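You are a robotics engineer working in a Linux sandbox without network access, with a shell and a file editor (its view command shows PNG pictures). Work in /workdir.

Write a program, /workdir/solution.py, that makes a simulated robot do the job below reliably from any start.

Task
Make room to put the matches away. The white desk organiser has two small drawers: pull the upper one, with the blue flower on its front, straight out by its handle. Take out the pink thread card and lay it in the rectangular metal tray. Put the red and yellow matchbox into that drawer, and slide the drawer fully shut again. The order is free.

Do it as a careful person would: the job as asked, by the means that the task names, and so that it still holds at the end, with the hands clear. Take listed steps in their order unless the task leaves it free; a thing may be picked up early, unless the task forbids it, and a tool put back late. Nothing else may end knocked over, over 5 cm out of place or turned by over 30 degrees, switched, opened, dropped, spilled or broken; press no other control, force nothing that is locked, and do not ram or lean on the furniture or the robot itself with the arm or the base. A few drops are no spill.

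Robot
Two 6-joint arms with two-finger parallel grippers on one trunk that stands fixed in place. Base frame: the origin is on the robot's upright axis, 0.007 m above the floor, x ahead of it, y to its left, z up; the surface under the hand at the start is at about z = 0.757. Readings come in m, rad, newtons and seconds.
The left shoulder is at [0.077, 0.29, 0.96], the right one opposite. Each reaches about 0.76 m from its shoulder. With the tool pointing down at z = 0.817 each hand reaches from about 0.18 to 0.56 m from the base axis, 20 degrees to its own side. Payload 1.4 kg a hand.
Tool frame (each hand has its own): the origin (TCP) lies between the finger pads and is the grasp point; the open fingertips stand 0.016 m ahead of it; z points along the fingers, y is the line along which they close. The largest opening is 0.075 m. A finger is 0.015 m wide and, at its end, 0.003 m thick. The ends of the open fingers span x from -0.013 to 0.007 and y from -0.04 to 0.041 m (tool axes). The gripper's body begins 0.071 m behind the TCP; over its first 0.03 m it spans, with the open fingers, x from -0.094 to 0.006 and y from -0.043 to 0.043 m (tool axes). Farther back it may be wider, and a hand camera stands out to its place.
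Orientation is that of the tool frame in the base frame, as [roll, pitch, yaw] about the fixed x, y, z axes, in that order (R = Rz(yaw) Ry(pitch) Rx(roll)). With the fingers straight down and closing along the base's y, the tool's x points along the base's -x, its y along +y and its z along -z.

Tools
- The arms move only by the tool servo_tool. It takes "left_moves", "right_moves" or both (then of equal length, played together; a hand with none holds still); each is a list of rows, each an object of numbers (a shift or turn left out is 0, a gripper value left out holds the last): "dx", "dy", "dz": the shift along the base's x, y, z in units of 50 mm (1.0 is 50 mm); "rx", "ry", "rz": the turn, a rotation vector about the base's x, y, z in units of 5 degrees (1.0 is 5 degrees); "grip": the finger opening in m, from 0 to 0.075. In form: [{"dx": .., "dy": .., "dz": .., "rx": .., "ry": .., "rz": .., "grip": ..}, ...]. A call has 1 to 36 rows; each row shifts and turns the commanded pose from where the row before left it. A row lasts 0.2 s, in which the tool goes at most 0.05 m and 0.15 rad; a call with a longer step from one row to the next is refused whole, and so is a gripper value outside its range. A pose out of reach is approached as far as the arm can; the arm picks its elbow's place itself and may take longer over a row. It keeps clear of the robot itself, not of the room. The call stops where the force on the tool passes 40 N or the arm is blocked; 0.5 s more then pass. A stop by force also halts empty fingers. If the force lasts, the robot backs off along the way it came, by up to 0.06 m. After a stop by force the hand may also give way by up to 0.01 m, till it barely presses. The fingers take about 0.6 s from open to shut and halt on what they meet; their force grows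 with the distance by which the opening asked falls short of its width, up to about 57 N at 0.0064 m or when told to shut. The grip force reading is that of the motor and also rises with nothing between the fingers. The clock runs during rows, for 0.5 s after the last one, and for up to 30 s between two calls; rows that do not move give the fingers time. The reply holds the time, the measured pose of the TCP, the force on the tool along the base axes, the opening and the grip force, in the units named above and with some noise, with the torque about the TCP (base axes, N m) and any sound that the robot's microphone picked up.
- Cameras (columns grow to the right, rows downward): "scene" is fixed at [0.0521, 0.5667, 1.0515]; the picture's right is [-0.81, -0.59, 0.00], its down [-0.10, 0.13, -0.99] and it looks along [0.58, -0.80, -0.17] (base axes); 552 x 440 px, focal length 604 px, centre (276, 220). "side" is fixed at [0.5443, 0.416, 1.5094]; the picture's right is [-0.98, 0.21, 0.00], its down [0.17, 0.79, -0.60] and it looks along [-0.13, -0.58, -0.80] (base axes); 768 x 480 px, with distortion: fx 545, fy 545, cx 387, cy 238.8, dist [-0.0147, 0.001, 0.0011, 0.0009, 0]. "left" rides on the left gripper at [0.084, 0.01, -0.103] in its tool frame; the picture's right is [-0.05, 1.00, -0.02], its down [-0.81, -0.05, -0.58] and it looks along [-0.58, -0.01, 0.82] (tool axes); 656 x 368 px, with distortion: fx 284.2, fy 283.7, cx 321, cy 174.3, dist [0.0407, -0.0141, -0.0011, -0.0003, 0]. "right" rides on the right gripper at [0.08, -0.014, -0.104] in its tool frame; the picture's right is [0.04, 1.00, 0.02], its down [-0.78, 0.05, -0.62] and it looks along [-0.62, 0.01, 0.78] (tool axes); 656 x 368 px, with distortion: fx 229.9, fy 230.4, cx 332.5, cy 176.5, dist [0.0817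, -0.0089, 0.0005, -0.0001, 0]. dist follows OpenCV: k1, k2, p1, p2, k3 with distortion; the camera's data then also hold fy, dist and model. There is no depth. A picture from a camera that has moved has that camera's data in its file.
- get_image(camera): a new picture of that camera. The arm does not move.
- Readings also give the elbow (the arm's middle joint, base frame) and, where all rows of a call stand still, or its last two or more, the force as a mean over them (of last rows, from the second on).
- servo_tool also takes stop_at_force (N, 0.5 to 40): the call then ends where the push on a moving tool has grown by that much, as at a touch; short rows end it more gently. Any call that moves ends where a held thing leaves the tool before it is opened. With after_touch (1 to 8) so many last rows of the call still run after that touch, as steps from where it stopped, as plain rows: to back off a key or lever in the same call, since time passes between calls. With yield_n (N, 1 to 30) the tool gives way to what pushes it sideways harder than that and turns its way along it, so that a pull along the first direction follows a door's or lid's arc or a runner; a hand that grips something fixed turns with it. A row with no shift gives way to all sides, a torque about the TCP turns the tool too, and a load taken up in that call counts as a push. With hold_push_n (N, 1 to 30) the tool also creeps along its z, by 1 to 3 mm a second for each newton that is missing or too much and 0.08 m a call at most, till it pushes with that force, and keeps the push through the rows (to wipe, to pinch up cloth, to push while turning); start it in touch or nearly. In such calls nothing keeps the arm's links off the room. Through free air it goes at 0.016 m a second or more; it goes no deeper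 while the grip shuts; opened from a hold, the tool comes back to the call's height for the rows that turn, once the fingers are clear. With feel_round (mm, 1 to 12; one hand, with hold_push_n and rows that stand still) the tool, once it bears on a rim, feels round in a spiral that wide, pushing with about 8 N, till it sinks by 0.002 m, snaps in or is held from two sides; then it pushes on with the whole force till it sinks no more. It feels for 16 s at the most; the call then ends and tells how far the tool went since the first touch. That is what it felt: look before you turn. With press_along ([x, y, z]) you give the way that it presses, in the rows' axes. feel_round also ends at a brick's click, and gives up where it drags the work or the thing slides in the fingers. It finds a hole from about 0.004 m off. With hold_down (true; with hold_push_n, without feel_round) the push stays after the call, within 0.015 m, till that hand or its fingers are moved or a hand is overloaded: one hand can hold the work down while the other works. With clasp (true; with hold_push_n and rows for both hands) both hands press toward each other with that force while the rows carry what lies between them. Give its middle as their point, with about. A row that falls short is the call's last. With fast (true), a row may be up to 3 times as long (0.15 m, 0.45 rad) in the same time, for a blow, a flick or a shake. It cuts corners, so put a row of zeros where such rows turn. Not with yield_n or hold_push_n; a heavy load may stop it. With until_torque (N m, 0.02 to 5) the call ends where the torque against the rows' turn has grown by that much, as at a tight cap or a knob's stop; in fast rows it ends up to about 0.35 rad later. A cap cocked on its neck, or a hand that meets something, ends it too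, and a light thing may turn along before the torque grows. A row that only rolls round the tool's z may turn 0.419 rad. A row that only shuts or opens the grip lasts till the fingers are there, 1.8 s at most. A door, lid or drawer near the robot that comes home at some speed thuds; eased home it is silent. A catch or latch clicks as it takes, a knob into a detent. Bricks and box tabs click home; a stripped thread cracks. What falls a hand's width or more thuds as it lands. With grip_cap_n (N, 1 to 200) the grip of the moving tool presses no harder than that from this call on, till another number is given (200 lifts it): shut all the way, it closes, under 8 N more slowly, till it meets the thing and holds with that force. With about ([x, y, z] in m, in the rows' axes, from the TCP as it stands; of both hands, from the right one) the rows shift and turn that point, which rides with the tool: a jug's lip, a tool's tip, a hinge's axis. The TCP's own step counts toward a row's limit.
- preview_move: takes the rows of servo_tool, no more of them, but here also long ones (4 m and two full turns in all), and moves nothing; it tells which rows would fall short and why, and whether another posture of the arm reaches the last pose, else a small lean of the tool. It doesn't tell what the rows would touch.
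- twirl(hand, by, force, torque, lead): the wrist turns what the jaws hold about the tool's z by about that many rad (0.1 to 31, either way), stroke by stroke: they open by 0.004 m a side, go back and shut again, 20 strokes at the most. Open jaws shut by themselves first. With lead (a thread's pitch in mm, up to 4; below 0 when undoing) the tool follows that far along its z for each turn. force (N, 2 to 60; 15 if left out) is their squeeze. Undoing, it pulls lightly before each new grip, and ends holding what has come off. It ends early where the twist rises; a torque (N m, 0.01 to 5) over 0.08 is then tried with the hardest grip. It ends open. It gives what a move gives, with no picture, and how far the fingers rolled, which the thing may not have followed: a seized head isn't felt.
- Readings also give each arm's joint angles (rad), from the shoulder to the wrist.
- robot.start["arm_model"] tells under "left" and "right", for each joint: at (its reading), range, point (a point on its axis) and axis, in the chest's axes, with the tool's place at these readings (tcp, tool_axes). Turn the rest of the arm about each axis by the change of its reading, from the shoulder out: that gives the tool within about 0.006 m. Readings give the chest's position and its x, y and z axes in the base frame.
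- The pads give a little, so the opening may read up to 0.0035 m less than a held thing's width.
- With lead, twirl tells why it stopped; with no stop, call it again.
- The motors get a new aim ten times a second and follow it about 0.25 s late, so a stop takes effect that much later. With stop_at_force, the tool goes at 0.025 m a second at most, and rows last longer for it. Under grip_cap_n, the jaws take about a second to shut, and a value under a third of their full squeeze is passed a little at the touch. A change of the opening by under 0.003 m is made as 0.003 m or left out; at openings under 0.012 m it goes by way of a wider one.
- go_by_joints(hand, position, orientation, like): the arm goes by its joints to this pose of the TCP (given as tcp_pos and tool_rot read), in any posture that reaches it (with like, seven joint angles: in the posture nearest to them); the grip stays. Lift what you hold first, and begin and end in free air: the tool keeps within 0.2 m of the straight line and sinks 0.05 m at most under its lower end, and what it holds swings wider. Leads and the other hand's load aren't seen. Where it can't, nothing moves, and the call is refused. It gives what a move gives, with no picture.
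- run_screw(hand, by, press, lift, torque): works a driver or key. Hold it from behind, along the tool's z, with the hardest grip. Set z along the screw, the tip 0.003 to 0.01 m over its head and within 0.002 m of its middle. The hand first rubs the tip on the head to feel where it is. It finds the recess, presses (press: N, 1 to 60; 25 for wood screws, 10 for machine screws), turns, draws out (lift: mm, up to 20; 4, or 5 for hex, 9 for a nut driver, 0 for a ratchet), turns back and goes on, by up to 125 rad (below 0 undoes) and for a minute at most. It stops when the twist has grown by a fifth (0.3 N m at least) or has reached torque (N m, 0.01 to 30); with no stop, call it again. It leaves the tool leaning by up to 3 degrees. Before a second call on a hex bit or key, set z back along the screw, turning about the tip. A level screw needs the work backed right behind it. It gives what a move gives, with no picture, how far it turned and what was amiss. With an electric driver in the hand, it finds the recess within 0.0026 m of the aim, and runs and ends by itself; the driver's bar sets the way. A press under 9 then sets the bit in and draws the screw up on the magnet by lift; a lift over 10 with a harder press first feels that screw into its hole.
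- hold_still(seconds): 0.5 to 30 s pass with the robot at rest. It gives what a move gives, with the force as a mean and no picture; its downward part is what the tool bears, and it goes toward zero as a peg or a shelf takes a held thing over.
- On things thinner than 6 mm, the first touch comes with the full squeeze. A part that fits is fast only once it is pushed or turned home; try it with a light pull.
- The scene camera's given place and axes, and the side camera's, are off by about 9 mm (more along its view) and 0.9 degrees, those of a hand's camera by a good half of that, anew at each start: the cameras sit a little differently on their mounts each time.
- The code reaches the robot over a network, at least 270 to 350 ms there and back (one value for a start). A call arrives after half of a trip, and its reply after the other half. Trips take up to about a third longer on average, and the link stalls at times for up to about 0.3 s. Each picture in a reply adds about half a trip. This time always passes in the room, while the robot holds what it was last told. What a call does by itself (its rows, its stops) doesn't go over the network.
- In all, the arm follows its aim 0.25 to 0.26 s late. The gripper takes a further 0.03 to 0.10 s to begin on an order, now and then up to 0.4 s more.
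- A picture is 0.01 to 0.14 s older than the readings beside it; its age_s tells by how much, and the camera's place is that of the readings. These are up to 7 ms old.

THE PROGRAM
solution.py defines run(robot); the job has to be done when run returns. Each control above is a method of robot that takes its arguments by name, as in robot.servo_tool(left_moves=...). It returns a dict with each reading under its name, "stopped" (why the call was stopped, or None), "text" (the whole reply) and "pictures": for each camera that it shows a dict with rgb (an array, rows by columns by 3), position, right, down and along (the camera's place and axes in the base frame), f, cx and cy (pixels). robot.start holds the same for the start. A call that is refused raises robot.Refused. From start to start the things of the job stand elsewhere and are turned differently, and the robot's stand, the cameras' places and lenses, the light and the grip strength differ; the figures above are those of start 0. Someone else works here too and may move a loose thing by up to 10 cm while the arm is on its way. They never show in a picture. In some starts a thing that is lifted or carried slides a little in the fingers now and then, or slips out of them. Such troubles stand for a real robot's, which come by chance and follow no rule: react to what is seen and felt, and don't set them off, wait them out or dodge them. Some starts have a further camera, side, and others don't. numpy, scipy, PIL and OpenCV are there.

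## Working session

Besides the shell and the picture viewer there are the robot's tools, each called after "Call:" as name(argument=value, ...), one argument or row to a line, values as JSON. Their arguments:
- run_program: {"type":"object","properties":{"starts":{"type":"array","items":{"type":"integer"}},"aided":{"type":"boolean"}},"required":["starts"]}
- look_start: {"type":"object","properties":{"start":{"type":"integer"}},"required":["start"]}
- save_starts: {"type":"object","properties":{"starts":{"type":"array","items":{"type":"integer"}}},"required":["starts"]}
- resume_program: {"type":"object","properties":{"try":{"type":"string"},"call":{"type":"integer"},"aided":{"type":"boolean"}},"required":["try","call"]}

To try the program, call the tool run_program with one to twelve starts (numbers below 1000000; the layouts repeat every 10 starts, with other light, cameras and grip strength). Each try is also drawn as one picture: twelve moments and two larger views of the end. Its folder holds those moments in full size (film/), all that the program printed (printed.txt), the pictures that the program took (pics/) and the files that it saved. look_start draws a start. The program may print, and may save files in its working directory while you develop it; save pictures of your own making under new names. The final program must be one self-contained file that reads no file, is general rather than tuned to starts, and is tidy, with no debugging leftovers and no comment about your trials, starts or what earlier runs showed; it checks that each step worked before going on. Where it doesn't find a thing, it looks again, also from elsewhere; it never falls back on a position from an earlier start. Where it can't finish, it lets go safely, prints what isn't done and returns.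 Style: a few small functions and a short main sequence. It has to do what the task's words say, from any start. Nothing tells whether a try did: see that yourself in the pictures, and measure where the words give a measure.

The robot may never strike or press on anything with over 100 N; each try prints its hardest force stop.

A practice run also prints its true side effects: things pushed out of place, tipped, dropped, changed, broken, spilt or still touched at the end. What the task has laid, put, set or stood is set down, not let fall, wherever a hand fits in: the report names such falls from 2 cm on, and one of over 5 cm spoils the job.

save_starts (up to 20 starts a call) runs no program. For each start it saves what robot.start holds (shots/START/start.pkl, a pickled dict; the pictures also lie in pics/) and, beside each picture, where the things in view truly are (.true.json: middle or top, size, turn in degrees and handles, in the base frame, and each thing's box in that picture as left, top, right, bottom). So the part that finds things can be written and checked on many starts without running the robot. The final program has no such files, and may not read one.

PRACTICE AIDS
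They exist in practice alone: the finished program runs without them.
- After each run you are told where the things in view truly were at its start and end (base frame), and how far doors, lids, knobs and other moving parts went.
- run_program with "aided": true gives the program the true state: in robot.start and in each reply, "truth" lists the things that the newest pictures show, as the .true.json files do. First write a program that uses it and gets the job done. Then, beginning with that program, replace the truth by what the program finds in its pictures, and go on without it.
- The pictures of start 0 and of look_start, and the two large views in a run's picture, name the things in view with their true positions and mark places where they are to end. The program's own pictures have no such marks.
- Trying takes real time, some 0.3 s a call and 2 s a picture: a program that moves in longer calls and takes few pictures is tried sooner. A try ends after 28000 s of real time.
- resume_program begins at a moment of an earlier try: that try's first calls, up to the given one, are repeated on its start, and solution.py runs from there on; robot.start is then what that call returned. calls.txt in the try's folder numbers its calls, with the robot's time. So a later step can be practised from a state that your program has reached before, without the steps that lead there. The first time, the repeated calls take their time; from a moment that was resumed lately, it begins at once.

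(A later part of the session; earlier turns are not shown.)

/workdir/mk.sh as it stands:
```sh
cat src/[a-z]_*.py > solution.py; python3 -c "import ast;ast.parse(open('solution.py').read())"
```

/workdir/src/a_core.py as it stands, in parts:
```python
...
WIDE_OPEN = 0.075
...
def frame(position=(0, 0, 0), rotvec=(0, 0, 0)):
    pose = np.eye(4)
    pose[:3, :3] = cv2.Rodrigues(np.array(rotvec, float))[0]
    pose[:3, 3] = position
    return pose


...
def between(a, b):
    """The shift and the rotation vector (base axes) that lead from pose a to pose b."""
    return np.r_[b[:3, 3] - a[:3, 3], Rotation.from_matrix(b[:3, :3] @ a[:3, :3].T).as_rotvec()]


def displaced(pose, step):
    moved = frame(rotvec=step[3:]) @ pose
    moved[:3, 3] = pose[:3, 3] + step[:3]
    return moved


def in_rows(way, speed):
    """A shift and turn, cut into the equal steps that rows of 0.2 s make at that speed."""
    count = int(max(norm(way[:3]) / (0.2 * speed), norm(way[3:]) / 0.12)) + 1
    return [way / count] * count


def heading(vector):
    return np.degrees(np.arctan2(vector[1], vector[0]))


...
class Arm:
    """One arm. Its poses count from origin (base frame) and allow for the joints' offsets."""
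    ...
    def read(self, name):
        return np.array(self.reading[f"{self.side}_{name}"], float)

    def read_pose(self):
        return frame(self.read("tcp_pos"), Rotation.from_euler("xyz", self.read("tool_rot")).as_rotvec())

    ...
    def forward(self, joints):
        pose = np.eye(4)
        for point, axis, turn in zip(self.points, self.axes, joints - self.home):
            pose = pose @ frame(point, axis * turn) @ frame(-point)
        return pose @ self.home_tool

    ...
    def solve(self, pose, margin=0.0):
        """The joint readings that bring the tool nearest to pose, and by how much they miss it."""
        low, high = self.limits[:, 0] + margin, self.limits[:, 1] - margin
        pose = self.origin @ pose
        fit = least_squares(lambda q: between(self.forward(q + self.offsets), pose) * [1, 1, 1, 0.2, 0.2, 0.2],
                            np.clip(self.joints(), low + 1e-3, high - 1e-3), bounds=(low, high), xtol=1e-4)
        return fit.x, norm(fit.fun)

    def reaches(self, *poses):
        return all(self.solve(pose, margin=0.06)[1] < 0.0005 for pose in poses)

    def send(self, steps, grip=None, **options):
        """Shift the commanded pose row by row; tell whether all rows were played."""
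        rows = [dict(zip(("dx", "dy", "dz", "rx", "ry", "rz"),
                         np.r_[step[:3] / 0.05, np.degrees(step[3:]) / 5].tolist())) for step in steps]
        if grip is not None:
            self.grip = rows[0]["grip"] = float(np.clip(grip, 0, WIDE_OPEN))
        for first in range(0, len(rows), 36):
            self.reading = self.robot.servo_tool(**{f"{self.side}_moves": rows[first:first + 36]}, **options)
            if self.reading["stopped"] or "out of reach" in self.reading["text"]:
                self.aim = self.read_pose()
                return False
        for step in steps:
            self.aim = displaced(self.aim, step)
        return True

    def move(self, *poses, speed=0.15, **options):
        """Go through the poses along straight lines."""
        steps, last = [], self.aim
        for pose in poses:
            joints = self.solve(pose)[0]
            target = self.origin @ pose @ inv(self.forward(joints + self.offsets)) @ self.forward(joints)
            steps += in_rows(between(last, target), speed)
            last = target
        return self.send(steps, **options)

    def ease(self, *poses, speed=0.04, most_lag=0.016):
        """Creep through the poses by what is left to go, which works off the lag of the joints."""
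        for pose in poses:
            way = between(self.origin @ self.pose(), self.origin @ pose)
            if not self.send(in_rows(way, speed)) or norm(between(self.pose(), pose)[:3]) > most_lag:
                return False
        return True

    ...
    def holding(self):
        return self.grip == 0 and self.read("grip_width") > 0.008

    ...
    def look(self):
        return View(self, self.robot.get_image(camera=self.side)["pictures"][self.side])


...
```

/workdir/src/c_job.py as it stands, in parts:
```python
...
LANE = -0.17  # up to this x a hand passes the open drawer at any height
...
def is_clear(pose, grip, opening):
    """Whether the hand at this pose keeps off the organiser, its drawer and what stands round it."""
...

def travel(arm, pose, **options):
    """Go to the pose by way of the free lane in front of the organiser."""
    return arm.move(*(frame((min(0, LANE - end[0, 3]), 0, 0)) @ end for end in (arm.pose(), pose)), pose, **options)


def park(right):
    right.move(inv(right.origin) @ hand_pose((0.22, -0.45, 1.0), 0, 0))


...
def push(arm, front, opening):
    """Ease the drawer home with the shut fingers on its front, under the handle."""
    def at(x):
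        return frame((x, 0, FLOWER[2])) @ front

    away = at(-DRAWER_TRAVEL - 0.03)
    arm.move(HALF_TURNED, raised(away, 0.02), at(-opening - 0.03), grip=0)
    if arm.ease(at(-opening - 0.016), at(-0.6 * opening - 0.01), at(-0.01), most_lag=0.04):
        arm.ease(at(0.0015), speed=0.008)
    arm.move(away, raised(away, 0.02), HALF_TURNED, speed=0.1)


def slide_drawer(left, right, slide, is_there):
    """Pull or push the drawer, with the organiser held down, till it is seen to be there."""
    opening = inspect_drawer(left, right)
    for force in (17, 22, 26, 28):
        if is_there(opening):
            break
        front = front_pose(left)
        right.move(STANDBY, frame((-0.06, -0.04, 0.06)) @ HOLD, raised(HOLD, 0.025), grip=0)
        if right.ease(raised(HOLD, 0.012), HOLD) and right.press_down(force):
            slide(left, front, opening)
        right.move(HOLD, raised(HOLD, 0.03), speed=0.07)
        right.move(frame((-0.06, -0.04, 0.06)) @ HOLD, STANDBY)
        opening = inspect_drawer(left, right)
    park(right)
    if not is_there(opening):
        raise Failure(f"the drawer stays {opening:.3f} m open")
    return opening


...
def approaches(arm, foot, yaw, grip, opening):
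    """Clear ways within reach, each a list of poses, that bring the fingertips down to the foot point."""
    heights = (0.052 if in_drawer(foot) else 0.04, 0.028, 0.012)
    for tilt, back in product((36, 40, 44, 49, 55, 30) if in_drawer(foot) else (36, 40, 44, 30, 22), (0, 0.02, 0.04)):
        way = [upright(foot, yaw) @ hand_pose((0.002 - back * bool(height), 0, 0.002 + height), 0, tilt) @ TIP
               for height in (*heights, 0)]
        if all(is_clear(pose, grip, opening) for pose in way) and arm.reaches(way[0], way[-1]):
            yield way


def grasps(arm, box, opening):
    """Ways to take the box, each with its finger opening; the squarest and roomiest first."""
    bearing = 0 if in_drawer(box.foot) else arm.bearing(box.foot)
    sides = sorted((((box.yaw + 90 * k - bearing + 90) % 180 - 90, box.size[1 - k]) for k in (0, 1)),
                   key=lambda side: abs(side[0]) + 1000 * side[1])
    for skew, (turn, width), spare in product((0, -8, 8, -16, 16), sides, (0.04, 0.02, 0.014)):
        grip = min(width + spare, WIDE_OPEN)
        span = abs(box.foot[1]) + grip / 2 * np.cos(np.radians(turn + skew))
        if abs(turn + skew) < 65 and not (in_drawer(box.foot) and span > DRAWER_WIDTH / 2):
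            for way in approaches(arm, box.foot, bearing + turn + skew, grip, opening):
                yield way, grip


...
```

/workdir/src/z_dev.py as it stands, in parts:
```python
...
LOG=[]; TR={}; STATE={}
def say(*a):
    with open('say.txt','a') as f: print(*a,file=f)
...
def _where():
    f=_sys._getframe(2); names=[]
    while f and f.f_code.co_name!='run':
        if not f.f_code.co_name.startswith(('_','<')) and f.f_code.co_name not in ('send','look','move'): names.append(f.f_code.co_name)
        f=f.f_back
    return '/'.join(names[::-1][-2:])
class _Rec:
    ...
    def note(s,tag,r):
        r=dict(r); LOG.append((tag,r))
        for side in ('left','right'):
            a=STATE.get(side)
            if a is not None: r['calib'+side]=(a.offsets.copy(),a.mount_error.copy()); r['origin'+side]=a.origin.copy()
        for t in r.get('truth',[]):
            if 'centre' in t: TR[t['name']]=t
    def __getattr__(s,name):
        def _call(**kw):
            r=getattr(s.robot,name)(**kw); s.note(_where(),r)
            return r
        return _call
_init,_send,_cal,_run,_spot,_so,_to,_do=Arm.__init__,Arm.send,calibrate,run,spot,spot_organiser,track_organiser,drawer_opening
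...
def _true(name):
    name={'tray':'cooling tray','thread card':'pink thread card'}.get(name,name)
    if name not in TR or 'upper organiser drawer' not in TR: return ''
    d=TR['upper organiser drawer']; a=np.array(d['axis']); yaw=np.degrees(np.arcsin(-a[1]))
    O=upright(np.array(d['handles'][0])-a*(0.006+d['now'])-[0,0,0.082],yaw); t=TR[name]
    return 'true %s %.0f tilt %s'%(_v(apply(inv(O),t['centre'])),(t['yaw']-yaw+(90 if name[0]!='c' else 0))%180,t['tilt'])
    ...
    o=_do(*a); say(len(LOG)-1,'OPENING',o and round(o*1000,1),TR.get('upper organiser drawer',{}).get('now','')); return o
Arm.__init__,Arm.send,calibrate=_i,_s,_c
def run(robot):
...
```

```bash
cd /workdir && python3 - <<'E'
s=open('src/a_core.py').read()
old=s[s.index("    def reaches(self"):s.index("    def ease(self")]
new='''    def reaches(self, *poses):
        return all(self.solve(pose, margin=0.06)[1] < 0.0005 for pose in poses)

    def legs(self, poses):
        """The shifts and turns that lead the commanded pose through these poses."""
        aims = [self.aim]
        for pose in poses:
            joints = self.solve(pose)[0]
            aims.append(self.origin @ pose @ inv(self.forward(joints + self.offsets)) @ self.forward(joints))
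        return [between(a, b) for a, b in zip(aims, aims[1:])]

    def can_go(self, *poses):
        preview = self.robot.preview_move(**{f"{self.side}_moves": [as_row(leg) for leg in self.legs(poses)]})
        return "fall short" not in preview["text"]

    def send(self, steps, grip=None, **options):
        """Shift the commanded pose row by row; tell whether all rows were played."""
        rows = [as_row(step) for step in steps]
        if grip is not None:
            self.grip = rows[0]["grip"] = float(np.clip(grip, 0, WIDE_OPEN))
        for first in range(0, len(rows), 36):
            self.reading = self.robot.servo_tool(**{f"{self.side}_moves": rows[first:first + 36]}, **options)
            if self.reading["stopped"] or "out of reach" in self.reading["text"]:
                self.aim = self.read_pose()
                return False
        for step in steps:
            self.aim = displaced(self.aim, step)
        return True

    def move(self, *poses, speed=0.15, **options):
        """Go through the poses along straight lines."""
        return self.send([step for leg in self.legs(poses) for step in in_steps(leg, speed)], **options)

'''
s=s.replace(old,new).replace("in_rows(","in_steps(")
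s=s.replace('''def heading(vector):''','''def as_row(step):
    return dict(zip(("dx", "dy", "dz", "rx", "ry", "rz"), np.r_[step[:3] / 0.05, np.degrees(step[3:]) / 5].tolist()))


def heading(vector):''')
open('src/a_core.py','w').write(s)
s=open('src/c_job.py').read().replace("in_rows(","in_steps(")
old=s[s.index("def travel("):s.index("def park(")]
new='''def route(arm, pose):
    """The way to the pose along the free lane in front of the organiser."""
    return [frame((min(0, LANE - end[0, 3]), 0, 0)) @ end for end in (arm.pose(), pose)] + [pose]


def travel(arm, pose, **options):
    return arm.move(*route(arm, pose), **options)


'''
s=s.replace(old,new)
s=s.replace('''        if all(is_clear(pose, grip, opening) for pose in way) and arm.reaches(way[0], way[-1]):
''','''        if (all(is_clear(pose, grip, opening) for pose in way) and arm.reaches(way[0], way[-1])
                and arm.can_go(*route(arm, way[0]), way[-1], frame((-0.008, 0, 0)) @ way[-1])):
''')
s=s.replace("key=lambda side: abs(side[0]) + 1000 * side[1])","key=lambda side: abs(side[0]) - 1000 * side[1])")
open('src/c_job.py','w').write(s)
s=open('src/z_dev.py').read()
s=s.replace('''            r=getattr(s.robot,name)(**kw); s.note(_where(),r)
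''','''            r=getattr(s.robot,name)(**kw); s.note(_where(),r)
            if name=='preview_move' and 'short' in r['text']: say(len(LOG)-1,'PREVIEW',r['text'][:110])
''')
s=s.replace('''Arm.__init__,Arm.send,calibrate=_i,_s,_c''','''_tv=travel
def travel(arm,pose,**k):
    ok=_tv(arm,pose,**k)
    if arm.holding() and _sys._getframe(1).f_code.co_name=='lay' and TR:
        arm.look(); say(len(LOG)-1,'HELD card',_true('thread card'),'box',_true('matchbox'))
    return ok
Arm.__init__,Arm.send,calibrate=_i,_s,_c''')
open('src/z_dev.py','w').write(s)
E
sh mk.sh; grep -h "stopped" runs/010_start11/say.txt | cut -c80-; grep -h -i "sound\|heard" runs/010_start1[345]/say.txt; for s in 13 14 15; do grep -h "TRACK\|OPENING\|press_down\|pull/ease\|push/ease" runs/010_start$s/say.txt | cut -c1-100; done
```

```text
.0 40.9 !! stopped in row 12 (right hand): the arm was blocked (hand on something outside); the commanded pose is now the measured one
0 40.6 !! stopped in row 12 (right hand): the arm was blocked (hand on something outside); the commanded pose is now the measured one
100 L push/ease t191 tip (1 -14 63) lag (6 -1 -9) F (-6 1 5) g0.0 16.8   heard: thud
23 TRACK [-0.6  1.1 -0.8  0.3  0.1  0.7]
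23 OPENING -1.5 0.0
27 R slide_drawer/press_down t51 tip (65 -212 49) lag (-89 -35 -152) F (-8 -3 17) g0.0 42.8  
29 L pull/ease t57 tip (-18 -16 82) lag (1 0 -6) F (-3 3 2) g23.7 0.0  
30 L pull/ease t58 tip (-4 -15 82) lag (1 -0 -6) F (-3 2 2) g23.7 0.0  
32 L pull/ease t62 tip (-20 -18 80) lag (-8 2 -4) F (2 1 2) g3.4 34.0  
33 L pull/ease t65 tip (-73 -17 79) lag (-7 4 -2) F (7 -4 1) g3.4 34.2  
34 L pull/ease t66 tip (-88 -17 79) lag (-8 5 -1) F (6 -4 -0) g3.4 33.9  
40 TRACK [-1.5 -0.2 -0.7  0.3  0.  -1.2]
40 OPENING 83.5 0.0828
100 TRACK [-0.3  0.3 -0.6  0.3  0.2 -0.1]
100 OPENING 84.0 0.0828
104 R slide_drawer/press_down t196 tip (64 -214 49) lag (-88 -33 -150) F (-5 -3 18) g0.0 42.9  
106 L push/ease t203 tip (-102 -16 65) lag (2 1 -1) F (-3 1 3) g0.0 0.1  
107 L push/ease t205 tip (-66 -16 64) lag (7 2 -2) F (-6 1 4) g0.0 0.0  
108 L push/ease t207 tip (-9 -16 64) lag (6 3 -4) F (-7 1 3) g0.0 0.4  
109 L push/ease t210 tip (2 -16 64) lag (6 4 -6) F (-5 1 4) g0.0 0.4  
114 TRACK [-1.5 -0.2 -0.7  0.3  0.  -1.4]
114 OPENING -0.5 0.0005
25 TRACK [ 0.2  0.4 -0.5 -0.1  0.2 -0.1]
25 OPENING -1.0 0.0
29 R slide_drawer/press_down t50 tip (65 -213 44) lag (-89 -45 -154) F (-1 -0 15) g0.0 44.9  
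31 L pull/ease t56 tip (-18 -14 81) lag (1 1 -5) F (-4 1 2) g24.0 0.0  
32 L pull/ease t57 tip (-4 -15 83) lag (1 1 -6) F (-5 2 3) g24.0 0.5  
34 L pull/ease t61 tip (-22 -18 80) lag (-7 3 -3) F (6 -0 1) g4.1 34.9  
35 L pull/ease t63 tip (-72 -18 80) lag (-8 6 -2) F (6 -3 0) g4.1 34.0  
36 L pull/ease t65 tip (-89 -18 80) lag (-8 9 -1) F (5 -2 -0) g4.1 35.1  
42 TRACK [ 0.1  0.1 -0.8 -0.1  0.1 -0. ]
42 OPENING 84.0 0.0841
91 TRACK [ 0.  -0.3 -0.4 -0.1  0.1 -0. ]
91 OPENING 84.0 0.0841
95 R slide_drawer/press_down t178 tip (67 -211 45) lag (-93 -48 -157) F (3 2 12) g0.0 44.3  
97 L push/ease t184 tip (-101 -16 66) lag (2 -1 -4) F (-3 1 4) g0.0 17.1  
98 L push/ease t186 tip (-64 -16 64) lag (5 1 -6) F (-6 0 4) g0.0 16.4  
99 L push/ease t188 tip (-11 -15 65) lag (5 0 -8) F (-6 1 3) g0.0 16.4  
100 L push/ease t191 tip (1 -14 63) lag (6 -1 -9) F (-6 1 5) g0.0 16.8   heard: thud
105 TRACK [ 2.9  0.9 -0.8 -0.1  0.1 -0.6]
105 OPENING -1.5 0.0
25 TRACK [-0.6 -0.3  0.  -0.2  0.4  0. ]
25 OPENING -1.5 0.0
29 R slide_drawer/press_down t51 tip (64 -214 44) lag (-87 -43 -144) F (-2 -2 14) g0.0 42.2  
31 L pull/ease t56 tip (-18 -15 82) lag (2 2 -5) F (-5 2 4) g23.8 0.0  
32 L pull/ease t58 tip (-4 -15 82) lag (2 1 -6) F (-2 2 1) g23.8 0.0  
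34 L pull/ease t61 tip (-21 -17 82) lag (-7 4 -5) F (6 -3 -1) g3.6 32.8  
35 L pull/ease t64 tip (-71 -18 81) lag (-8 7 -5) F (5 -1 1) g3.6 32.9  
36 L pull/ease t65 tip (-89 -17 81) lag (-9 10 -4) F (5 -2 -0) g3.6 32.8  
42 TRACK [-1.2 -0.1  0.  -0.2  0.3  0.3]
42 OPENING 83.0 0.0822
```

```bash
cd /workdir && sed -i 's/arm.ease(at(0.0015), speed=0.008)/arm.ease(at(0.003), speed=0.008)/; s/for force in (17, 22, 26, 28):/for force in (17, 22, 22, 22):/' src/c_job.py && sh mk.sh
```

```text
(no output)
```

Call:
run_program(
  starts=[11,15,16,17,18,19,20,22],
  aided=true,
)

```text
start 11: the program ran to its end; ended at 190 s after 109 calls; force stops 0; side effects: matchbox tipped; picture: runs/012_start11/film.png
truly, at the start (base frame, m): upper organiser drawer middle [0.626, 0.163, 0.819], slid to 0.0 (shut 0.0, open 0.085); pink thread card middle [0.619, 0.156, 0.818], turned -78.0 degrees; candle tray top [0.463, -0.059, 0.764], turned 1.0 degrees; matchbox middle [0.453, 0.159, 0.77], turned -131.0 degrees; foil mould middle [0.387, 0.298, 0.763], turned -64.0 degrees; foil mould middle [0.269, 0.313, 0.763], turned 95.0 degrees; foil mould middle [0.362, 0.359, 0.763], turned -124.0 degrees; foil mould middle [0.438, 0.337, 0.763], turned 137.0 degrees; cooling tray middle [0.463, -0.059, 0.768], turned 1.0 degrees; tabbed wick middle [0.51, 0.302, 0.762], turned 153.0 degrees; foil mould middle [0.459, 0.374, 0.763], turned 18.0 degrees; tabbed wick middle [0.524, 0.3, 0.763], turned -9.0 degrees; foil mould middle [0.384, 0.43, 0.763], turned -70.0 degrees; tabbed wick middle [0.518, 0.311, 0.762], turned 40.0 degrees; foil mould middle [0.428, 0.415, 0.763], turned 54.0 degrees; tabbed wick middle [0.512, 0.341, 0.77], turned -5.0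 degrees
truly, at the end (base frame, m): upper organiser drawer middle [0.556, 0.164, 0.819], slid to 0.0817 (shut 0.0, open 0.085); pink thread card middle [0.455, -0.06, 0.77], turned -132.0 degrees; candle tray top [0.463, -0.059, 0.764], turned 1.0 degrees; matchbox middle [0.535, 0.161, 0.836], turned -91.0 degrees; upper organiser drawer top [0.562, 0.163, 0.81], turned -94.0 degrees; cooling tray middle [0.463, -0.059, 0.768], turned 1.0 degrees; sponge middle [0.296, -0.403, 0.777]; plastic wax scraper middle [0.379, -0.486, 0.767], turned 79.0 degrees; red toadstool figurine middle [0.628, -0.129, 0.783], turned -75.0 degrees; pink lip balm pot middle [0.61, -0.047, 0.783], turned -94.0 degrees; pink toadstool figurine middle [0.635, -0.202, 0.783], turned -51.0 degrees; small ink pad middle [0.611, -0.017, 0.773], turned -94.0 degrees; black toadstool figurine middle [0.629, -0.27, 0.783], turned -11.0 degrees; crushed foil mould middle [0.415, -0.591, 0.767], turned -66.0 degrees; paper clip box middle [0.614, 0.022, 0.774], turned -94.0 degrees; yellow toadstool figurine middle [0.623, -0.325, 0.783], turned 29.0 degrees
truly, parts that move: upper organiser drawer slides from 0 (shut) to 85 (open) mm: 0 at the start, 0 to 84.5 on the way, 81.7 at the end; lower organiser drawer slides from 0 (shut) to 85 (open) mm: 0 at the start, 0 to 0 on the way, 0 at the end
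Not done: the matchbox is not to be seen

start 15: the program ran to its end; ended at 218 s after 124 calls; force stops 0; side effects: none; picture: runs/012_start15/film.png
truly, at the start (base frame, m): upper organiser drawer middle [0.644, 0.191, 0.817], slid to 0.0 (shut 0.0, open 0.085); pink thread card middle [0.637, 0.185, 0.816], turned -82.0 degrees; candle tray top [0.302, -0.053, 0.763], turned -173.0 degrees; matchbox middle [0.313, 0.181, 0.769], turned -176.0 degrees; cooling tray middle [0.302, -0.053, 0.767], turned -173.0 degrees; foil mould middle [0.297, 0.321, 0.762], turned 5.0 degrees; foil mould middle [0.379, 0.336, 0.762], turned -53.0 degrees; foil mould middle [0.406, 0.383, 0.762], turned -69.0 degrees; foil mould middle [0.467, 0.371, 0.762], turned 111.0 degrees; foil mould middle [0.4, 0.465, 0.762], turned -80.0 degrees; wax-filled foil mould middle [0.348, 0.503, 0.762], turned 91.0 degrees; foil mould middle [0.481, 0.415, 0.762], turned 17.0 degrees; foil mould middle [0.451, 0.457, 0.762], turned 53.0 degrees; tabbed wick middle [0.53, 0.342, 0.76], turned 152.0 degrees; foil mould middle [0.386, 0.519, 0.762], turned 126.0 degrees; tabbed wick middle [0.544, 0.34, 0.762], turned -10.0 degrees
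truly, at the end (base frame, m): upper organiser drawer middle [0.65, 0.192, 0.817], slid to 0.0 (shut 0.0, open 0.085); pink thread card middle [0.323, -0.055, 0.769], turned -142.0 degrees; candle tray top [0.301, -0.054, 0.763], turned -173.0 degrees; matchbox middle [0.635, 0.193, 0.82], turned 175.0 degrees; flower snow globe middle [0.64, 0.188, 0.908], turned -95.0 degrees; putty tube middle [0.666, 0.303, 0.914], turned -2.0 degrees; epoxy sachet middle [0.652, 0.325, 0.909], turned -3.0 degrees; tabbed wick middle [0.53, 0.342, 0.76], turned 152.0 degrees; tabbed wick middle [0.544, 0.34, 0.762], turned -10.0 degrees; super glue tube middle [0.64, 0.346, 0.913], turned -4.0 degrees; eraser middle [0.644, 0.205, 0.773], turned -103.0 degrees; lower organiser drawer middle [0.65, 0.192, 0.774], slid to 0.0 (shut 0.0, open 0.085); desk organiser middle [0.653, 0.108, 0.818], turned -95.0 degrees; tabbed wick middle [0.538, 0.351, 0.76], turned 39.0 degrees; foil mould middle [0.379, 0.336, 0.762], turned -53.0 degrees; foil mould middle [0.467, 0.371, 0.762], turned 111.0 degrees
truly, parts that move: upper organiser drawer slides from 0 (shut) to 85 (open) mm: 0 at the start, 0 to 82.4 on the way, 0 at the end; lower organiser drawer slides from 0 (shut) to 85 (open) mm: 0 at the start, 0 to 0 on the way, 0 at the end
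done

start 16: the program ran to its end; ended at 249 s after 135 calls; force stops 0; side effects: none; picture: runs/012_start16/film.png
truly, at the start (base frame, m): upper organiser drawer middle [0.623, 0.213, 0.814], slid to 0.0 (shut 0.0, open 0.085); pink thread card middle [0.616, 0.206, 0.813], turned -73.0 degrees; candle tray top [0.428, -0.037, 0.76], turned -21.0 degrees; matchbox middle [0.318, 0.17, 0.766], turned 79.0 degrees; upper organiser drawer top [0.629, 0.214, 0.805], turned -85.0 degrees; foil mould middle [0.396, 0.309, 0.759], turned -60.0 degrees; foil mould middle [0.277, 0.359, 0.759], turned 57.0 degrees; foil mould middle [0.349, 0.38, 0.759], turned -166.0 degrees; cooling tray middle [0.428, -0.037, 0.764], turned -21.0 degrees; foil mould middle [0.415, 0.386, 0.759], turned 142.0 degrees; tabbed wick middle [0.491, 0.358, 0.757], turned 159.0 degrees; tabbed wick middle [0.504, 0.357, 0.759], turned -4.0 degrees; foil mould middle [0.347, 0.453, 0.759], turned -64.0 degrees; foil mould middle [0.433, 0.424, 0.759], turned 23.0 degrees; tabbed wick middle [0.497, 0.367, 0.757], turned 45.0 degrees; flower snow globe middle [0.614, 0.208, 0.905], turned -85.0 degrees
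truly, at the end (base frame, m): upper organiser drawer middle [0.635, 0.213, 0.814], slid to 0.0008 (shut 0.0, open 0.085); pink thread card middle [0.435, -0.046, 0.766], turned -133.0 degrees; candle tray top [0.428, -0.037, 0.76], turned -21.0 degrees; matchbox middle [0.622, 0.212, 0.817], turned 93.0 degrees; upper organiser drawer top [0.641, 0.213, 0.805], turned -87.0 degrees; flower snow globe middle [0.628, 0.208, 0.905], turned -87.0 degrees; foil mould middle [0.396, 0.309, 0.759], turned -60.0 degrees; putty tube middle [0.629, 0.333, 0.911], turned 4.0 degrees; epoxy sachet middle [0.614, 0.354, 0.906], turned 3.0 degrees; super glue tube middle [0.599, 0.373, 0.91], turned 2.0 degrees; tabbed wick middle [0.491, 0.358, 0.757], turned 159.0 degrees; tabbed wick middle [0.504, 0.357, 0.759], turned -4.0 degrees; eraser middle [0.629, 0.226, 0.77], turned -95.0 degrees; lower organiser drawer middle [0.636, 0.213, 0.771], slid to 0.0 (shut 0.0, open 0.085); desk organiser middle [0.652, 0.13, 0.815], turned -87.0 degrees; tabbed wick middle [0.497, 0.367, 0.757], turned 45.0 degrees
truly, parts that move: upper organiser drawer slides from 0 (shut) to 85 (open) mm: 0 at the start, 0 to 79.9 on the way, 0.8 at the end; lower organiser drawer slides from 0 (shut) to 85 (open) mm: 0 at the start, 0 to 0 on the way, 0 at the end
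done

start 17: the program ran to its end; ended at 226 s after 126 calls; force stops 0; side effects: none; picture: runs/012_start17/film.png
truly, at the start (base frame, m): upper organiser drawer middle [0.661, 0.173, 0.827], slid to 0.0 (shut 0.0, open 0.085); pink thread card middle [0.654, 0.165, 0.826], turned -77.0 degrees; candle tray top [0.356, -0.064, 0.773], turned -96.0 degrees; matchbox middle [0.38, 0.19, 0.779], turned -19.0 degrees; foil mould middle [0.313, 0.325, 0.772], turned 26.0 degrees; cooling tray middle [0.356, -0.064, 0.777], turned -96.0 degrees; foil mould middle [0.392, 0.329, 0.772], turned -101.0 degrees; foil mould middle [0.466, 0.305, 0.772], turned -149.0 degrees; foil mould middle [0.413, 0.395, 0.772], turned -66.0 degrees; foil mould middle [0.464, 0.347, 0.772], turned 138.0 degrees; wax-filled foil mould middle [0.348, 0.465, 0.772], turned 93.0 degrees; foil mould middle [0.484, 0.385, 0.772], turned 20.0 degrees; foil mould middle [0.452, 0.425, 0.772], turned 56.0 degrees; tabbed wick middle [0.537, 0.314, 0.77], turned 155.0 degrees; foil mould middle [0.385, 0.484, 0.772], turned 129.0 degrees; foil mould middle [0.44, 0.464, 0.772], turned -86.0 degrees
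truly, at the end (base frame, m): upper organiser drawer middle [0.666, 0.169, 0.827], slid to 0.0 (shut 0.0, open 0.085); pink thread card middle [0.353, -0.074, 0.779], turned -144.0 degrees; candle tray top [0.356, -0.064, 0.773], turned -96.0 degrees; matchbox middle [0.657, 0.168, 0.83], turned -3.0 degrees; flower snow globe middle [0.656, 0.165, 0.919], turned -94.0 degrees; putty tube middle [0.674, 0.282, 0.924], turned 1.0 degrees; foil mould middle [0.466, 0.305, 0.772], turned -149.0 degrees; tabbed wick middle [0.537, 0.314, 0.77], turned 155.0 degrees; epoxy sachet middle [0.66, 0.303, 0.919], turned 0.0 degrees; tabbed wick middle [0.551, 0.313, 0.772], turned -8.0 degrees; super glue tube middle [0.647, 0.323, 0.923], turned -1.0 degrees; eraser middle [0.66, 0.182, 0.783], turned -102.0 degrees; lower organiser drawer middle [0.666, 0.169, 0.784], slid to 0.0 (shut 0.0, open 0.085); tabbed wick middle [0.544, 0.323, 0.77], turned 41.0 degrees; desk organiser middle [0.671, 0.085, 0.828], turned -94.0 degrees; foil mould middle [0.464, 0.347, 0.772], turned 138.0 degrees
truly, parts that move: upper organiser drawer slides from 0 (shut) to 85 (open) mm: 0 at the start, 0 to 84.5 on the way, 0 at the end; lower organiser drawer slides from 0 (shut) to 85 (open) mm: 0 at the start, 0 to 0 on the way, 0 at the end
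done

start 18: the program ran to its end; ended at 212 s after 110 calls; force stops 0; side effects: none; picture: runs/012_start18/film.png
truly, at the start (base frame, m): upper organiser drawer middle [0.6, 0.236, 0.822], slid to 0.0 (shut 0.0, open 0.085); candle tray top [0.323, -0.058, 0.767], turned -150.0 degrees; matchbox middle [0.363, 0.219, 0.773], turned -65.0 degrees; upper organiser drawer top [0.606, 0.237, 0.813], turned -86.0 degrees; foil mould middle [0.329, 0.384, 0.767], turned -136.0 degrees; foil mould middle [0.398, 0.386, 0.767], turned 169.0 degrees; foil mould middle [0.31, 0.455, 0.767], turned -60.0 degrees; foil mould middle [0.356, 0.332, 0.767], turned -85.0 degrees; foil mould middle [0.253, 0.382, 0.767], turned 24.0 degrees; foil mould middle [0.41, 0.451, 0.767], turned 24.0 degrees; foil mould middle [0.375, 0.489, 0.767], turned 60.0 degrees; cooling tray middle [0.323, -0.058, 0.771], turned -150.0 degrees; tabbed wick middle [0.465, 0.423, 0.773], turned 1.0 degrees; tabbed wick middle [0.468, 0.385, 0.765], turned 159.0 degrees; tabbed wick middle [0.455, 0.454, 0.765], turned 30.0 degrees; tabbed wick middle [0.469, 0.44, 0.764], turned 100.0 degrees
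truly, at the end (base frame, m): upper organiser drawer middle [0.606, 0.238, 0.822], slid to 0.0 (shut 0.0, open 0.085); pink thread card middle [0.33, -0.072, 0.773], turned -140.0 degrees; candle tray top [0.322, -0.06, 0.767], turned -150.0 degrees; matchbox middle [0.594, 0.235, 0.825], turned 4.0 degrees; upper organiser drawer top [0.611, 0.238, 0.813], turned -87.0 degrees; flower snow globe middle [0.597, 0.233, 0.913], turned -87.0 degrees; foil mould middle [0.356, 0.332, 0.767], turned -85.0 degrees; putty tube middle [0.607, 0.363, 0.919], turned 5.0 degrees; eraser middle [0.598, 0.25, 0.777], turned -95.0 degrees; epoxy sachet middle [0.591, 0.383, 0.913], turned 4.0 degrees; tabbed wick middle [0.468, 0.385, 0.765], turned 159.0 degrees; lower organiser drawer middle [0.606, 0.238, 0.779], slid to 0.0 (shut 0.0, open 0.085); tabbed wick middle [0.481, 0.384, 0.766], turned -3.0 degrees; super glue tube middle [0.576, 0.402, 0.918], turned 3.0 degrees; desk organiser middle [0.621, 0.155, 0.822], turned -87.0 degrees; foil mould middle [0.398, 0.386, 0.767], turned 169.0 degrees
truly, parts that move: upper organiser drawer slides from 0 (shut) to 85 (open) mm: 0 at the start, 0 to 83.8 on the way, 0 at the end; lower organiser drawer slides from 0 (shut) to 85 (open) mm: 0 at the start, 0 to 0 on the way, 0 at the end
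done

start 19: the program ran to its end; ended at 219 s after 118 calls; force stops 0; side effects: none; picture: runs/012_start19/film.png
truly, at the start (base frame, m): upper organiser drawer middle [0.67, 0.213, 0.821], slid to 0.0 (shut 0.0, open 0.085); pink thread card middle [0.663, 0.206, 0.82], turned -77.0 degrees; candle tray top [0.484, 0.058, 0.766], turned -128.0 degrees; matchbox middle [0.32, 0.188, 0.772], turned 106.0 degrees; foil mould middle [0.343, 0.365, 0.766], turned 102.0 degrees; foil mould middle [0.407, 0.36, 0.766], turned -84.0 degrees; foil mould middle [0.465, 0.319, 0.766], turned -114.0 degrees; cooling tray middle [0.484, 0.058, 0.77], turned -128.0 degrees; foil mould middle [0.471, 0.392, 0.766], turned 138.0 degrees; foil mould middle [0.399, 0.45, 0.766], turned -26.0 degrees; tabbed wick middle [0.544, 0.359, 0.764], turned 155.0 degrees; foil mould middle [0.491, 0.429, 0.766], turned 19.0 degrees; tabbed wick middle [0.558, 0.357, 0.765], turned -8.0 degrees; foil mould middle [0.459, 0.469, 0.766], turned 56.0 degrees; tabbed wick middle [0.551, 0.367, 0.764], turned 41.0 degrees; flower snow globe middle [0.661, 0.209, 0.912], turned -89.0 degrees
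truly, at the end (base frame, m): upper organiser drawer middle [0.673, 0.21, 0.821], slid to 0.0 (shut 0.0, open 0.085); pink thread card middle [0.495, 0.045, 0.772], turned -124.0 degrees; candle tray top [0.484, 0.058, 0.766], turned -128.0 degrees; matchbox middle [0.665, 0.211, 0.824], turned 176.0 degrees; flower snow globe middle [0.663, 0.206, 0.912], turned -93.0 degrees; foil mould middle [0.465, 0.319, 0.766], turned -114.0 degrees; putty tube middle [0.681, 0.325, 0.918], turned 0.0 degrees; epoxy sachet middle [0.667, 0.347, 0.912], turned -1.0 degrees; tabbed wick middle [0.544, 0.359, 0.764], turned 155.0 degrees; tabbed wick middle [0.558, 0.357, 0.765], turned -8.0 degrees; super glue tube middle [0.653, 0.367, 0.917], turned -2.0 degrees; eraser middle [0.666, 0.224, 0.776], turned -101.0 degrees; cooling tray middle [0.484, 0.058, 0.77], turned -128.0 degrees; lower organiser drawer middle [0.673, 0.21, 0.778], slid to 0.0 (shut 0.0, open 0.085); desk organiser middle [0.68, 0.126, 0.821], turned -93.0 degrees; tabbed wick middle [0.551, 0.367, 0.764], turned 41.0 degrees
truly, parts that move: upper organiser drawer slides from 0 (shut) to 85 (open) mm: 0 at the start, 0 to 85 on the way, 0 at the end; lower organiser drawer slides from 0 (shut) to 85 (open) mm: 0 at the start, 0 to 0 on the way, 0 at the end
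done

start 20: the program ran to its end; ended at 218 s after 110 calls; force stops 0; side effects: none; picture: runs/012_start20/film.png
truly, at the start (base frame, m): upper organiser drawer middle [0.665, 0.098, 0.832], slid to 0.0 (shut 0.0, open 0.085); candle tray top [0.416, -0.21, 0.778], turned 1.0 degrees; matchbox middle [0.499, 0.013, 0.784], turned -62.0 degrees; upper organiser drawer top [0.67, 0.097, 0.823], turned -96.0 degrees; steel spoon middle [0.311, 0.483, 0.779], turned -95.0 degrees; hot plate knob middle [0.306, 0.612, 0.802], turned to 0.0 degrees (shut 0.0, open 240.0); wax-filled foil mould middle [0.389, 0.43, 0.777], turned 87.0 degrees; cooling tray middle [0.416, -0.21, 0.782], turned 1.0 degrees; wax pan middle [0.385, 0.691, 0.868], turned 98.0 degrees; foil mould middle [0.428, 0.444, 0.777], turned 122.0 degrees; hot plate middle [0.392, 0.634, 0.803], turned -94.0 degrees; foil mould middle [0.448, 0.489, 0.777], turned 139.0 degrees; foil mould middle [0.445, 0.396, 0.777], turned -75.0 degrees; foil mould middle [0.359, 0.288, 0.777], turned 34.0 degrees; square felt mat middle [0.4, 0.634, 0.771], its own corners [[0.318, 0.737, 0.771], [0.3, 0.55, 0.771], [0.482, 0.533, 0.771], [0.499, 0.719, 0.771]], 100% lying open; foil mould middle [0.477, 0.459, 0.777], turned -141.0 degrees
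truly, at the end (base frame, m): upper organiser drawer middle [0.672, 0.095, 0.832], slid to 0.0007 (shut 0.0, open 0.085); pink thread card middle [0.419, -0.222, 0.784], turned -149.0 degrees; candle tray top [0.416, -0.21, 0.778], turned 1.0 degrees; matchbox middle [0.661, 0.099, 0.835], turned -101.0 degrees; upper organiser drawer top [0.677, 0.093, 0.823], turned -101.0 degrees; flower snow globe middle [0.662, 0.092, 0.923], turned -101.0 degrees; putty tube middle [0.692, 0.21, 0.929], turned -6.0 degrees; epoxy sachet middle [0.681, 0.233, 0.924], turned -7.0 degrees; tabbed wick middle [0.56, 0.258, 0.775], turned 148.0 degrees; sponge middle [0.285, -0.427, 0.79]; tabbed wick middle [0.573, 0.255, 0.777], turned -14.0 degrees; super glue tube middle [0.669, 0.254, 0.928], turned -8.0 degrees; foil mould middle [0.414, 0.243, 0.777], turned -75.0 degrees; eraser middle [0.667, 0.109, 0.788], turned -109.0 degrees; lower organiser drawer middle [0.672, 0.094, 0.789], slid to 0.0 (shut 0.0, open 0.085); foil mould middle [0.507, 0.28, 0.777], turned 157.0 degrees
truly, parts that move: upper organiser drawer slides from 0 (shut) to 85 (open) mm: 0 at the start, 0 to 83.8 on the way, 0.7 at the end; hot plate knob turns from 0 (shut) to 240 (open) degrees: 0 at the start, 0 to 0 on the way, 0 at the end; lower organiser drawer slides from 0 (shut) to 85 (open) mm: 0 at the start, 0 to 0 on the way, 0 at the end
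done

start 22: the program ran to its end; ended at 228 s after 117 calls; force stops 0; side effects: none; picture: runs/012_start22/film.png
truly, at the start (base frame, m): upper organiser drawer middle [0.626, 0.283, 0.828], slid to 0.0 (shut 0.0, open 0.085); pink thread card middle [0.62, 0.275, 0.827], turned -72.0 degrees; candle tray top [0.342, -0.023, 0.773], turned 135.0 degrees; matchbox middle [0.423, 0.167, 0.779], turned 161.0 degrees; upper organiser drawer top [0.632, 0.283, 0.819], turned -84.0 degrees; foil mould middle [0.378, 0.366, 0.773], turned -70.0 degrees; foil mould middle [0.276, 0.354, 0.773], turned 52.0 degrees; foil mould middle [0.327, 0.443, 0.773], turned -162.0 degrees; cooling tray middle [0.342, -0.023, 0.777], turned 135.0 degrees; foil mould middle [0.422, 0.431, 0.773], turned 146.0 degrees; foil mould middle [0.426, 0.482, 0.773], turned 25.0 degrees; foil mould middle [0.344, 0.529, 0.773], turned -63.0 degrees; foil mould middle [0.39, 0.519, 0.773], turned 61.0 degrees; tabbed wick middle [0.485, 0.417, 0.771], turned 160.0 degrees; tabbed wick middle [0.491, 0.427, 0.771], turned 47.0 degrees; tabbed wick middle [0.482, 0.456, 0.779], turned 2.0 degrees
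truly, at the end (base frame, m): upper organiser drawer middle [0.52, 0.283, 0.828], slid to 0.0844 (shut 0.0, open 0.085); pink thread card middle [0.568, 0.263, 0.827], turned -85.0 degrees; candle tray top [0.342, -0.023, 0.773], turned 135.0 degrees; matchbox middle [0.423, 0.167, 0.779], turned 161.0 degrees; upper organiser drawer top [0.526, 0.284, 0.819], turned -85.0 degrees; flower snow globe middle [0.61, 0.295, 0.919], turned -88.0 degrees; lower organiser drawer middle [0.604, 0.291, 0.785], slid to 0.0 (shut 0.0, open 0.085); desk organiser middle [0.622, 0.209, 0.828], turned -85.0 degrees; putty tube middle [0.624, 0.397, 0.925], turned 6.0 degrees; paper clip box middle [0.601, 0.152, 0.783], turned -85.0 degrees; tabbed wick middle [0.498, 0.417, 0.772], turned -2.0 degrees; tabbed wick middle [0.485, 0.417, 0.771], turned 160.0 degrees; epoxy sachet middle [0.608, 0.417, 0.919], turned 5.0 degrees; clear card case middle [0.651, 0.159, 0.824], turned -85.0 degrees; super glue tube middle [0.593, 0.436, 0.924], turned 4.0 degrees; tabbed wick middle [0.491, 0.427, 0.771], turned 47.0 degrees
truly, parts that move: upper organiser drawer slides from 0 (shut) to 85 (open) mm: 0 at the start, 0 to 85 on the way, 84.4 at the end; lower organiser drawer slides from 0 (shut) to 85 (open) mm: 0 at the start, 0 to 0 on the way, 0 at the end
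Not done: the thread card keeps slipping away
```

```bash
cd /workdir && grep -A14 -m1 "SPOT matchbox" runs/012_start11/say.txt | tail -12 | cut -c1-110;  grep -A10 "HELD" runs/012_start11/say.txt | tail -11| cut -c1-110; echo; sed -n '/TRACK/,$p' runs/012_start22/say.txt | grep -v "slide_drawer t\|set_grip\|look_at" | head -52 | cut -c1-125
```

```text
76 L travel/travel t134 tip (-140 6 44) lag (2 0 -2) F (-3 0 2) g75.0 0.1  
77 SPOT matchbox (-119 -4 0) 142 h20 q1.49 true (-121 -5 10) 140 tilt 0
78 L pick/ease t136 tip (-136 9 28) lag (4 -1 0) F (-4 1 0) g75.0 0.0  
79 L pick/ease t137 tip (-132 7 18) lag (2 -0 -4) F (-1 1 5) g75.0 0.0  
80 L pick/ease t138 tip (-118 -1 2) lag (3 -4 -3) F (-8 3 5) g75.0 0.1  
81 L pick/set_grip t142 tip (-114 -5 2) lag (-1 -0 -3) F (-1 1 2) g34.7 9.7  
82 L bring/pick t145 tip (-138 7 35) lag (4 1 7) F (-0 -1 -3) g34.7 10.3  
84 L travel/travel t149 tip (-46 -2 109) lag (4 2 -4) F (-8 2 -2) g34.7 10.0  
85 HELD card true (-119 -231 10) 142 tilt 0 box true (-66 -8 118) 4 tilt 4
86 L lay/ease t151 tip (-38 -0 85) lag (-0 2 -8) F (3 -1 3) g34.7 10.0  
87 L lay/ease t152 tip (-34 -0 78) lag (-8 3 -20) F (-1 -0 6) g35.0 11.1  
88 L lay/ease t154 tip (-33 -1 61) lag (-16 4 -28) F (1 -0 7) g34.7 10.3  
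85 HELD card true (-119 -231 10) 142 tilt 0 box true (-66 -8 118) 4 tilt 4
86 L lay/ease t151 tip (-38 -0 85) lag (-0 2 -8) F (3 -1 3) g34.7 10.0  
87 L lay/ease t152 tip (-34 -0 78) lag (-8 3 -20) F (-1 -0 6) g35.0 11.1  
88 L lay/ease t154 tip (-33 -1 61) lag (-16 4 -28) F (1 -0 7) g34.7 10.3  
89 L lay/set_grip t156 tip (-35 -1 53) lag (-15 4 -20) F (2 0 3) g48.8 0.1  
90 L bring/lay t158 tip (-46 2 97) lag (3 -2 8) F (0 -0 -3) g48.8 0.0  
91 L bring/set_grip t160 tip (-46 1 97) lag (3 -1 8) F (2 0 -2) g74.7 0.1  
92 L travel/travel t163 tip (-85 -1 182) lag (2 1 -3) F (-9 2 -4) g74.7 0.2  
93 SPOT matchbox None q2.50 true (-53 -4 76) 2 tilt 41
94 L travel/travel t166 tip (-244 -32 130) lag (-3 -0 -4) F (1 0 1) g74.7 0.0  
95 SPOT matchbox None q2.50 true (-53 -4 76) 2 tilt 41

23 TRACK [-1.4 -0.8 -0.9 -0.2  0.2  0.3]
23 OPENING -2.5 0.0
25 R slide_drawer/ease t44 tip (69 -211 70) lag (-3 2 -9) F (-1 -2 2) g0.0 39.6  
26 R slide_drawer/ease t45 tip (69 -211 60) lag (-3 1 -12) F (-4 -4 2) g0.0 39.9  
27 R slide_drawer/press_down t48 tip (68 -213 50) lag (-87 -53 -169) F (-7 -4 16) g0.0 38.9  
28 L slide_drawer/pull t52 tip (-32 -14 88) lag (2 -1 -6) F (-4 2 4) g24.3 0.1  
29 L pull/ease t54 tip (-17 -15 80) lag (1 -1 -4) F (-1 -0 4) g24.3 0.0  
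30 L pull/ease t55 tip (-4 -16 83) lag (1 -1 -6) F (-3 1 2) g24.3 0.1  
32 L pull/ease t59 tip (-23 -18 78) lag (-6 1 -0) F (7 -1 0) g2.9 34.2  
33 L pull/ease t61 tip (-71 -19 77) lag (-8 4 1) F (4 -1 0) g2.9 33.9  
34 L pull/ease t63 tip (-91 -17 77) lag (-8 6 2) F (4 -2 1) g2.9 34.3  
36 L slide_drawer/pull t67 tip (-133 7 145) lag (2 -1 3) F (2 -4 -3) g29.8 0.0  
39 L travel/travel t77 tip (-106 -0 148) lag (1 0 -4) F (-7 1 -2) g74.9 0.0  
40 TRACK [-0.6 -0.1 -1.1 -0.2  0.2 -0.7]
40 OPENING 84.0 0.085
41 R slide_drawer/park t83 tip (-435 -680 211) lag (-1 -2 2) F (-4 5 -4) g0.0 40.0  
43 L travel/travel t86 tip (-84 -0 181) lag (2 1 -2) F (-7 1 -3) g74.9 0.0  
44 SPOT thread card (3 -22 52) 8 h12 q1.09 true (2 -22 58) 10 tilt 0
46 L travel/travel t91 tip (-20 -20 121) lag (3 -2 -4) F (-7 1 -0) g0.0 25.9  
47 L drag/ease t92 tip (-14 -22 97) lag (-1 -3 -7) F (-0 0 2) g0.0 25.7  
48 L drag/ease t94 tip (-17 -22 77) lag (-2 -3 -6) F (-0 -0 2) g0.0 26.0  
49 L drag/ease t95 tip (-1 -23 63) lag (2 -2 -3) F (-4 -0 2) g0.0 25.8  
50 L drag/press_down t98 tip (-0 -21 62) lag (-13 0 -19) F (3 -2 3) g0.0 25.6  
51 L pick/drag t101 tip (-49 -2 53) lag (-12 3 -10) F (6 -1 -2) g0.0 25.6  
52 L pick/drag t104 tip (-47 1 98) lag (3 -1 7) F (-2 -0 -3) g0.0 25.8  
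54 L travel/travel t108 tip (-83 0 180) lag (1 -0 -1) F (-6 1 -2) g74.6 0.0  
55 SPOT thread card (-6 -17 52) 10 h12 q0.88 true (8 -23 58) 10 tilt 0
57 L travel/travel t113 tip (-27 -16 119) lag (2 -1 -2) F (-6 1 0) g0.0 42.9  
58 L drag/ease t114 tip (-25 -17 95) lag (0 -1 -4) F (-2 0 1) g0.0 43.2  
59 L drag/ease t116 tip (-25 -17 79) lag (-1 -1 -5) F (-0 -0 2) g0.0 43.2  
60 L drag/ease t117 tip (-10 -18 63) lag (3 -0 -2) F (-1 -1 4) g0.0 43.8  
61 L drag/press_down t120 tip (-10 -19 62) lag (-12 2 -18) F (-0 -1 3) g0.0 43.2  
62 L pick/drag t123 tip (-50 -1 53) lag (-11 2 -9) F (5 -1 -1) g0.0 43.1  
63 L pick/drag t125 tip (-47 1 98) lag (2 -1 7) F (-0 -1 -3) g0.0 43.2  
65 L travel/travel t130 tip (-84 1 180) lag (2 -1 -1) F (-8 0 -3) g74.9 0.1  
66 SPOT thread card (-4 -18 52) 4 h12 q0.85 true (10 -22 58) 4 tilt 0
68 L travel/travel t134 tip (-26 -16 119) lag (2 -2 -2) F (-6 1 -0) g0.0 28.9  
69 L drag/ease t136 tip (-24 -18 95) lag (1 -1 -3) F (-3 -0 2) g0.0 29.6  
70 L drag/ease t137 tip (-23 -18 79) lag (0 -2 -5) F (1 0 2) g0.0 29.4  
71 L drag/ease t139 tip (-9 -17 62) lag (4 -2 -1) F (-8 1 2) g0.0 29.4  
72 L drag/press_down t142 tip (-18 -16 51) lag (-4 0 -8) F (0 0 2) g0.0 29.6  
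73 L pick/drag t145 tip (-50 -1 53) lag (-12 2 -10) F (5 -2 -1) g0.0 29.3  
74 L pick/drag t147 tip (-47 2 98) lag (3 -1 7) F (1 -0 -3) g0.0 29.3  
76 L travel/travel t152 tip (-86 2 179) lag (4 -2 -0) F (-8 0 -2) g74.9 0.1  
77 SPOT thread card (-3 -19 52) 0 h12 q0.99 true (12 -23 58) 180 tilt 0
79 L travel/travel t156 tip (-22 -18 120) lag (-0 -1 -2) F (-7 0 0) g0.0 29.7  
80 L drag/ease t158 tip (-23 -18 94) lag (-0 -1 -3) F (2 -2 2) g0.0 29.7  
81 L drag/ease t159 tip (-22 -19 80) lag (-1 -1 -5) F (-0 -0 2) g0.0 29.6  
82 L drag/ease t161 tip (-8 -19 62) lag (5 -0 -2) F (-6 0 4) g0.0 29.5  
83 L drag/press_down t164 tip (-9 -19 61) lag (-12 2 -18) F (1 -1 3) g0.0 29.8  
84 L pick/drag t167 tip (-50 -1 53) lag (-13 3 -10) F (5 -2 0) g0.0 28.9  
85 L pick/drag t169 tip (-48 1 96) lag (4 -1 9) F (-0 -0 -3) g0.0 29.3  
```

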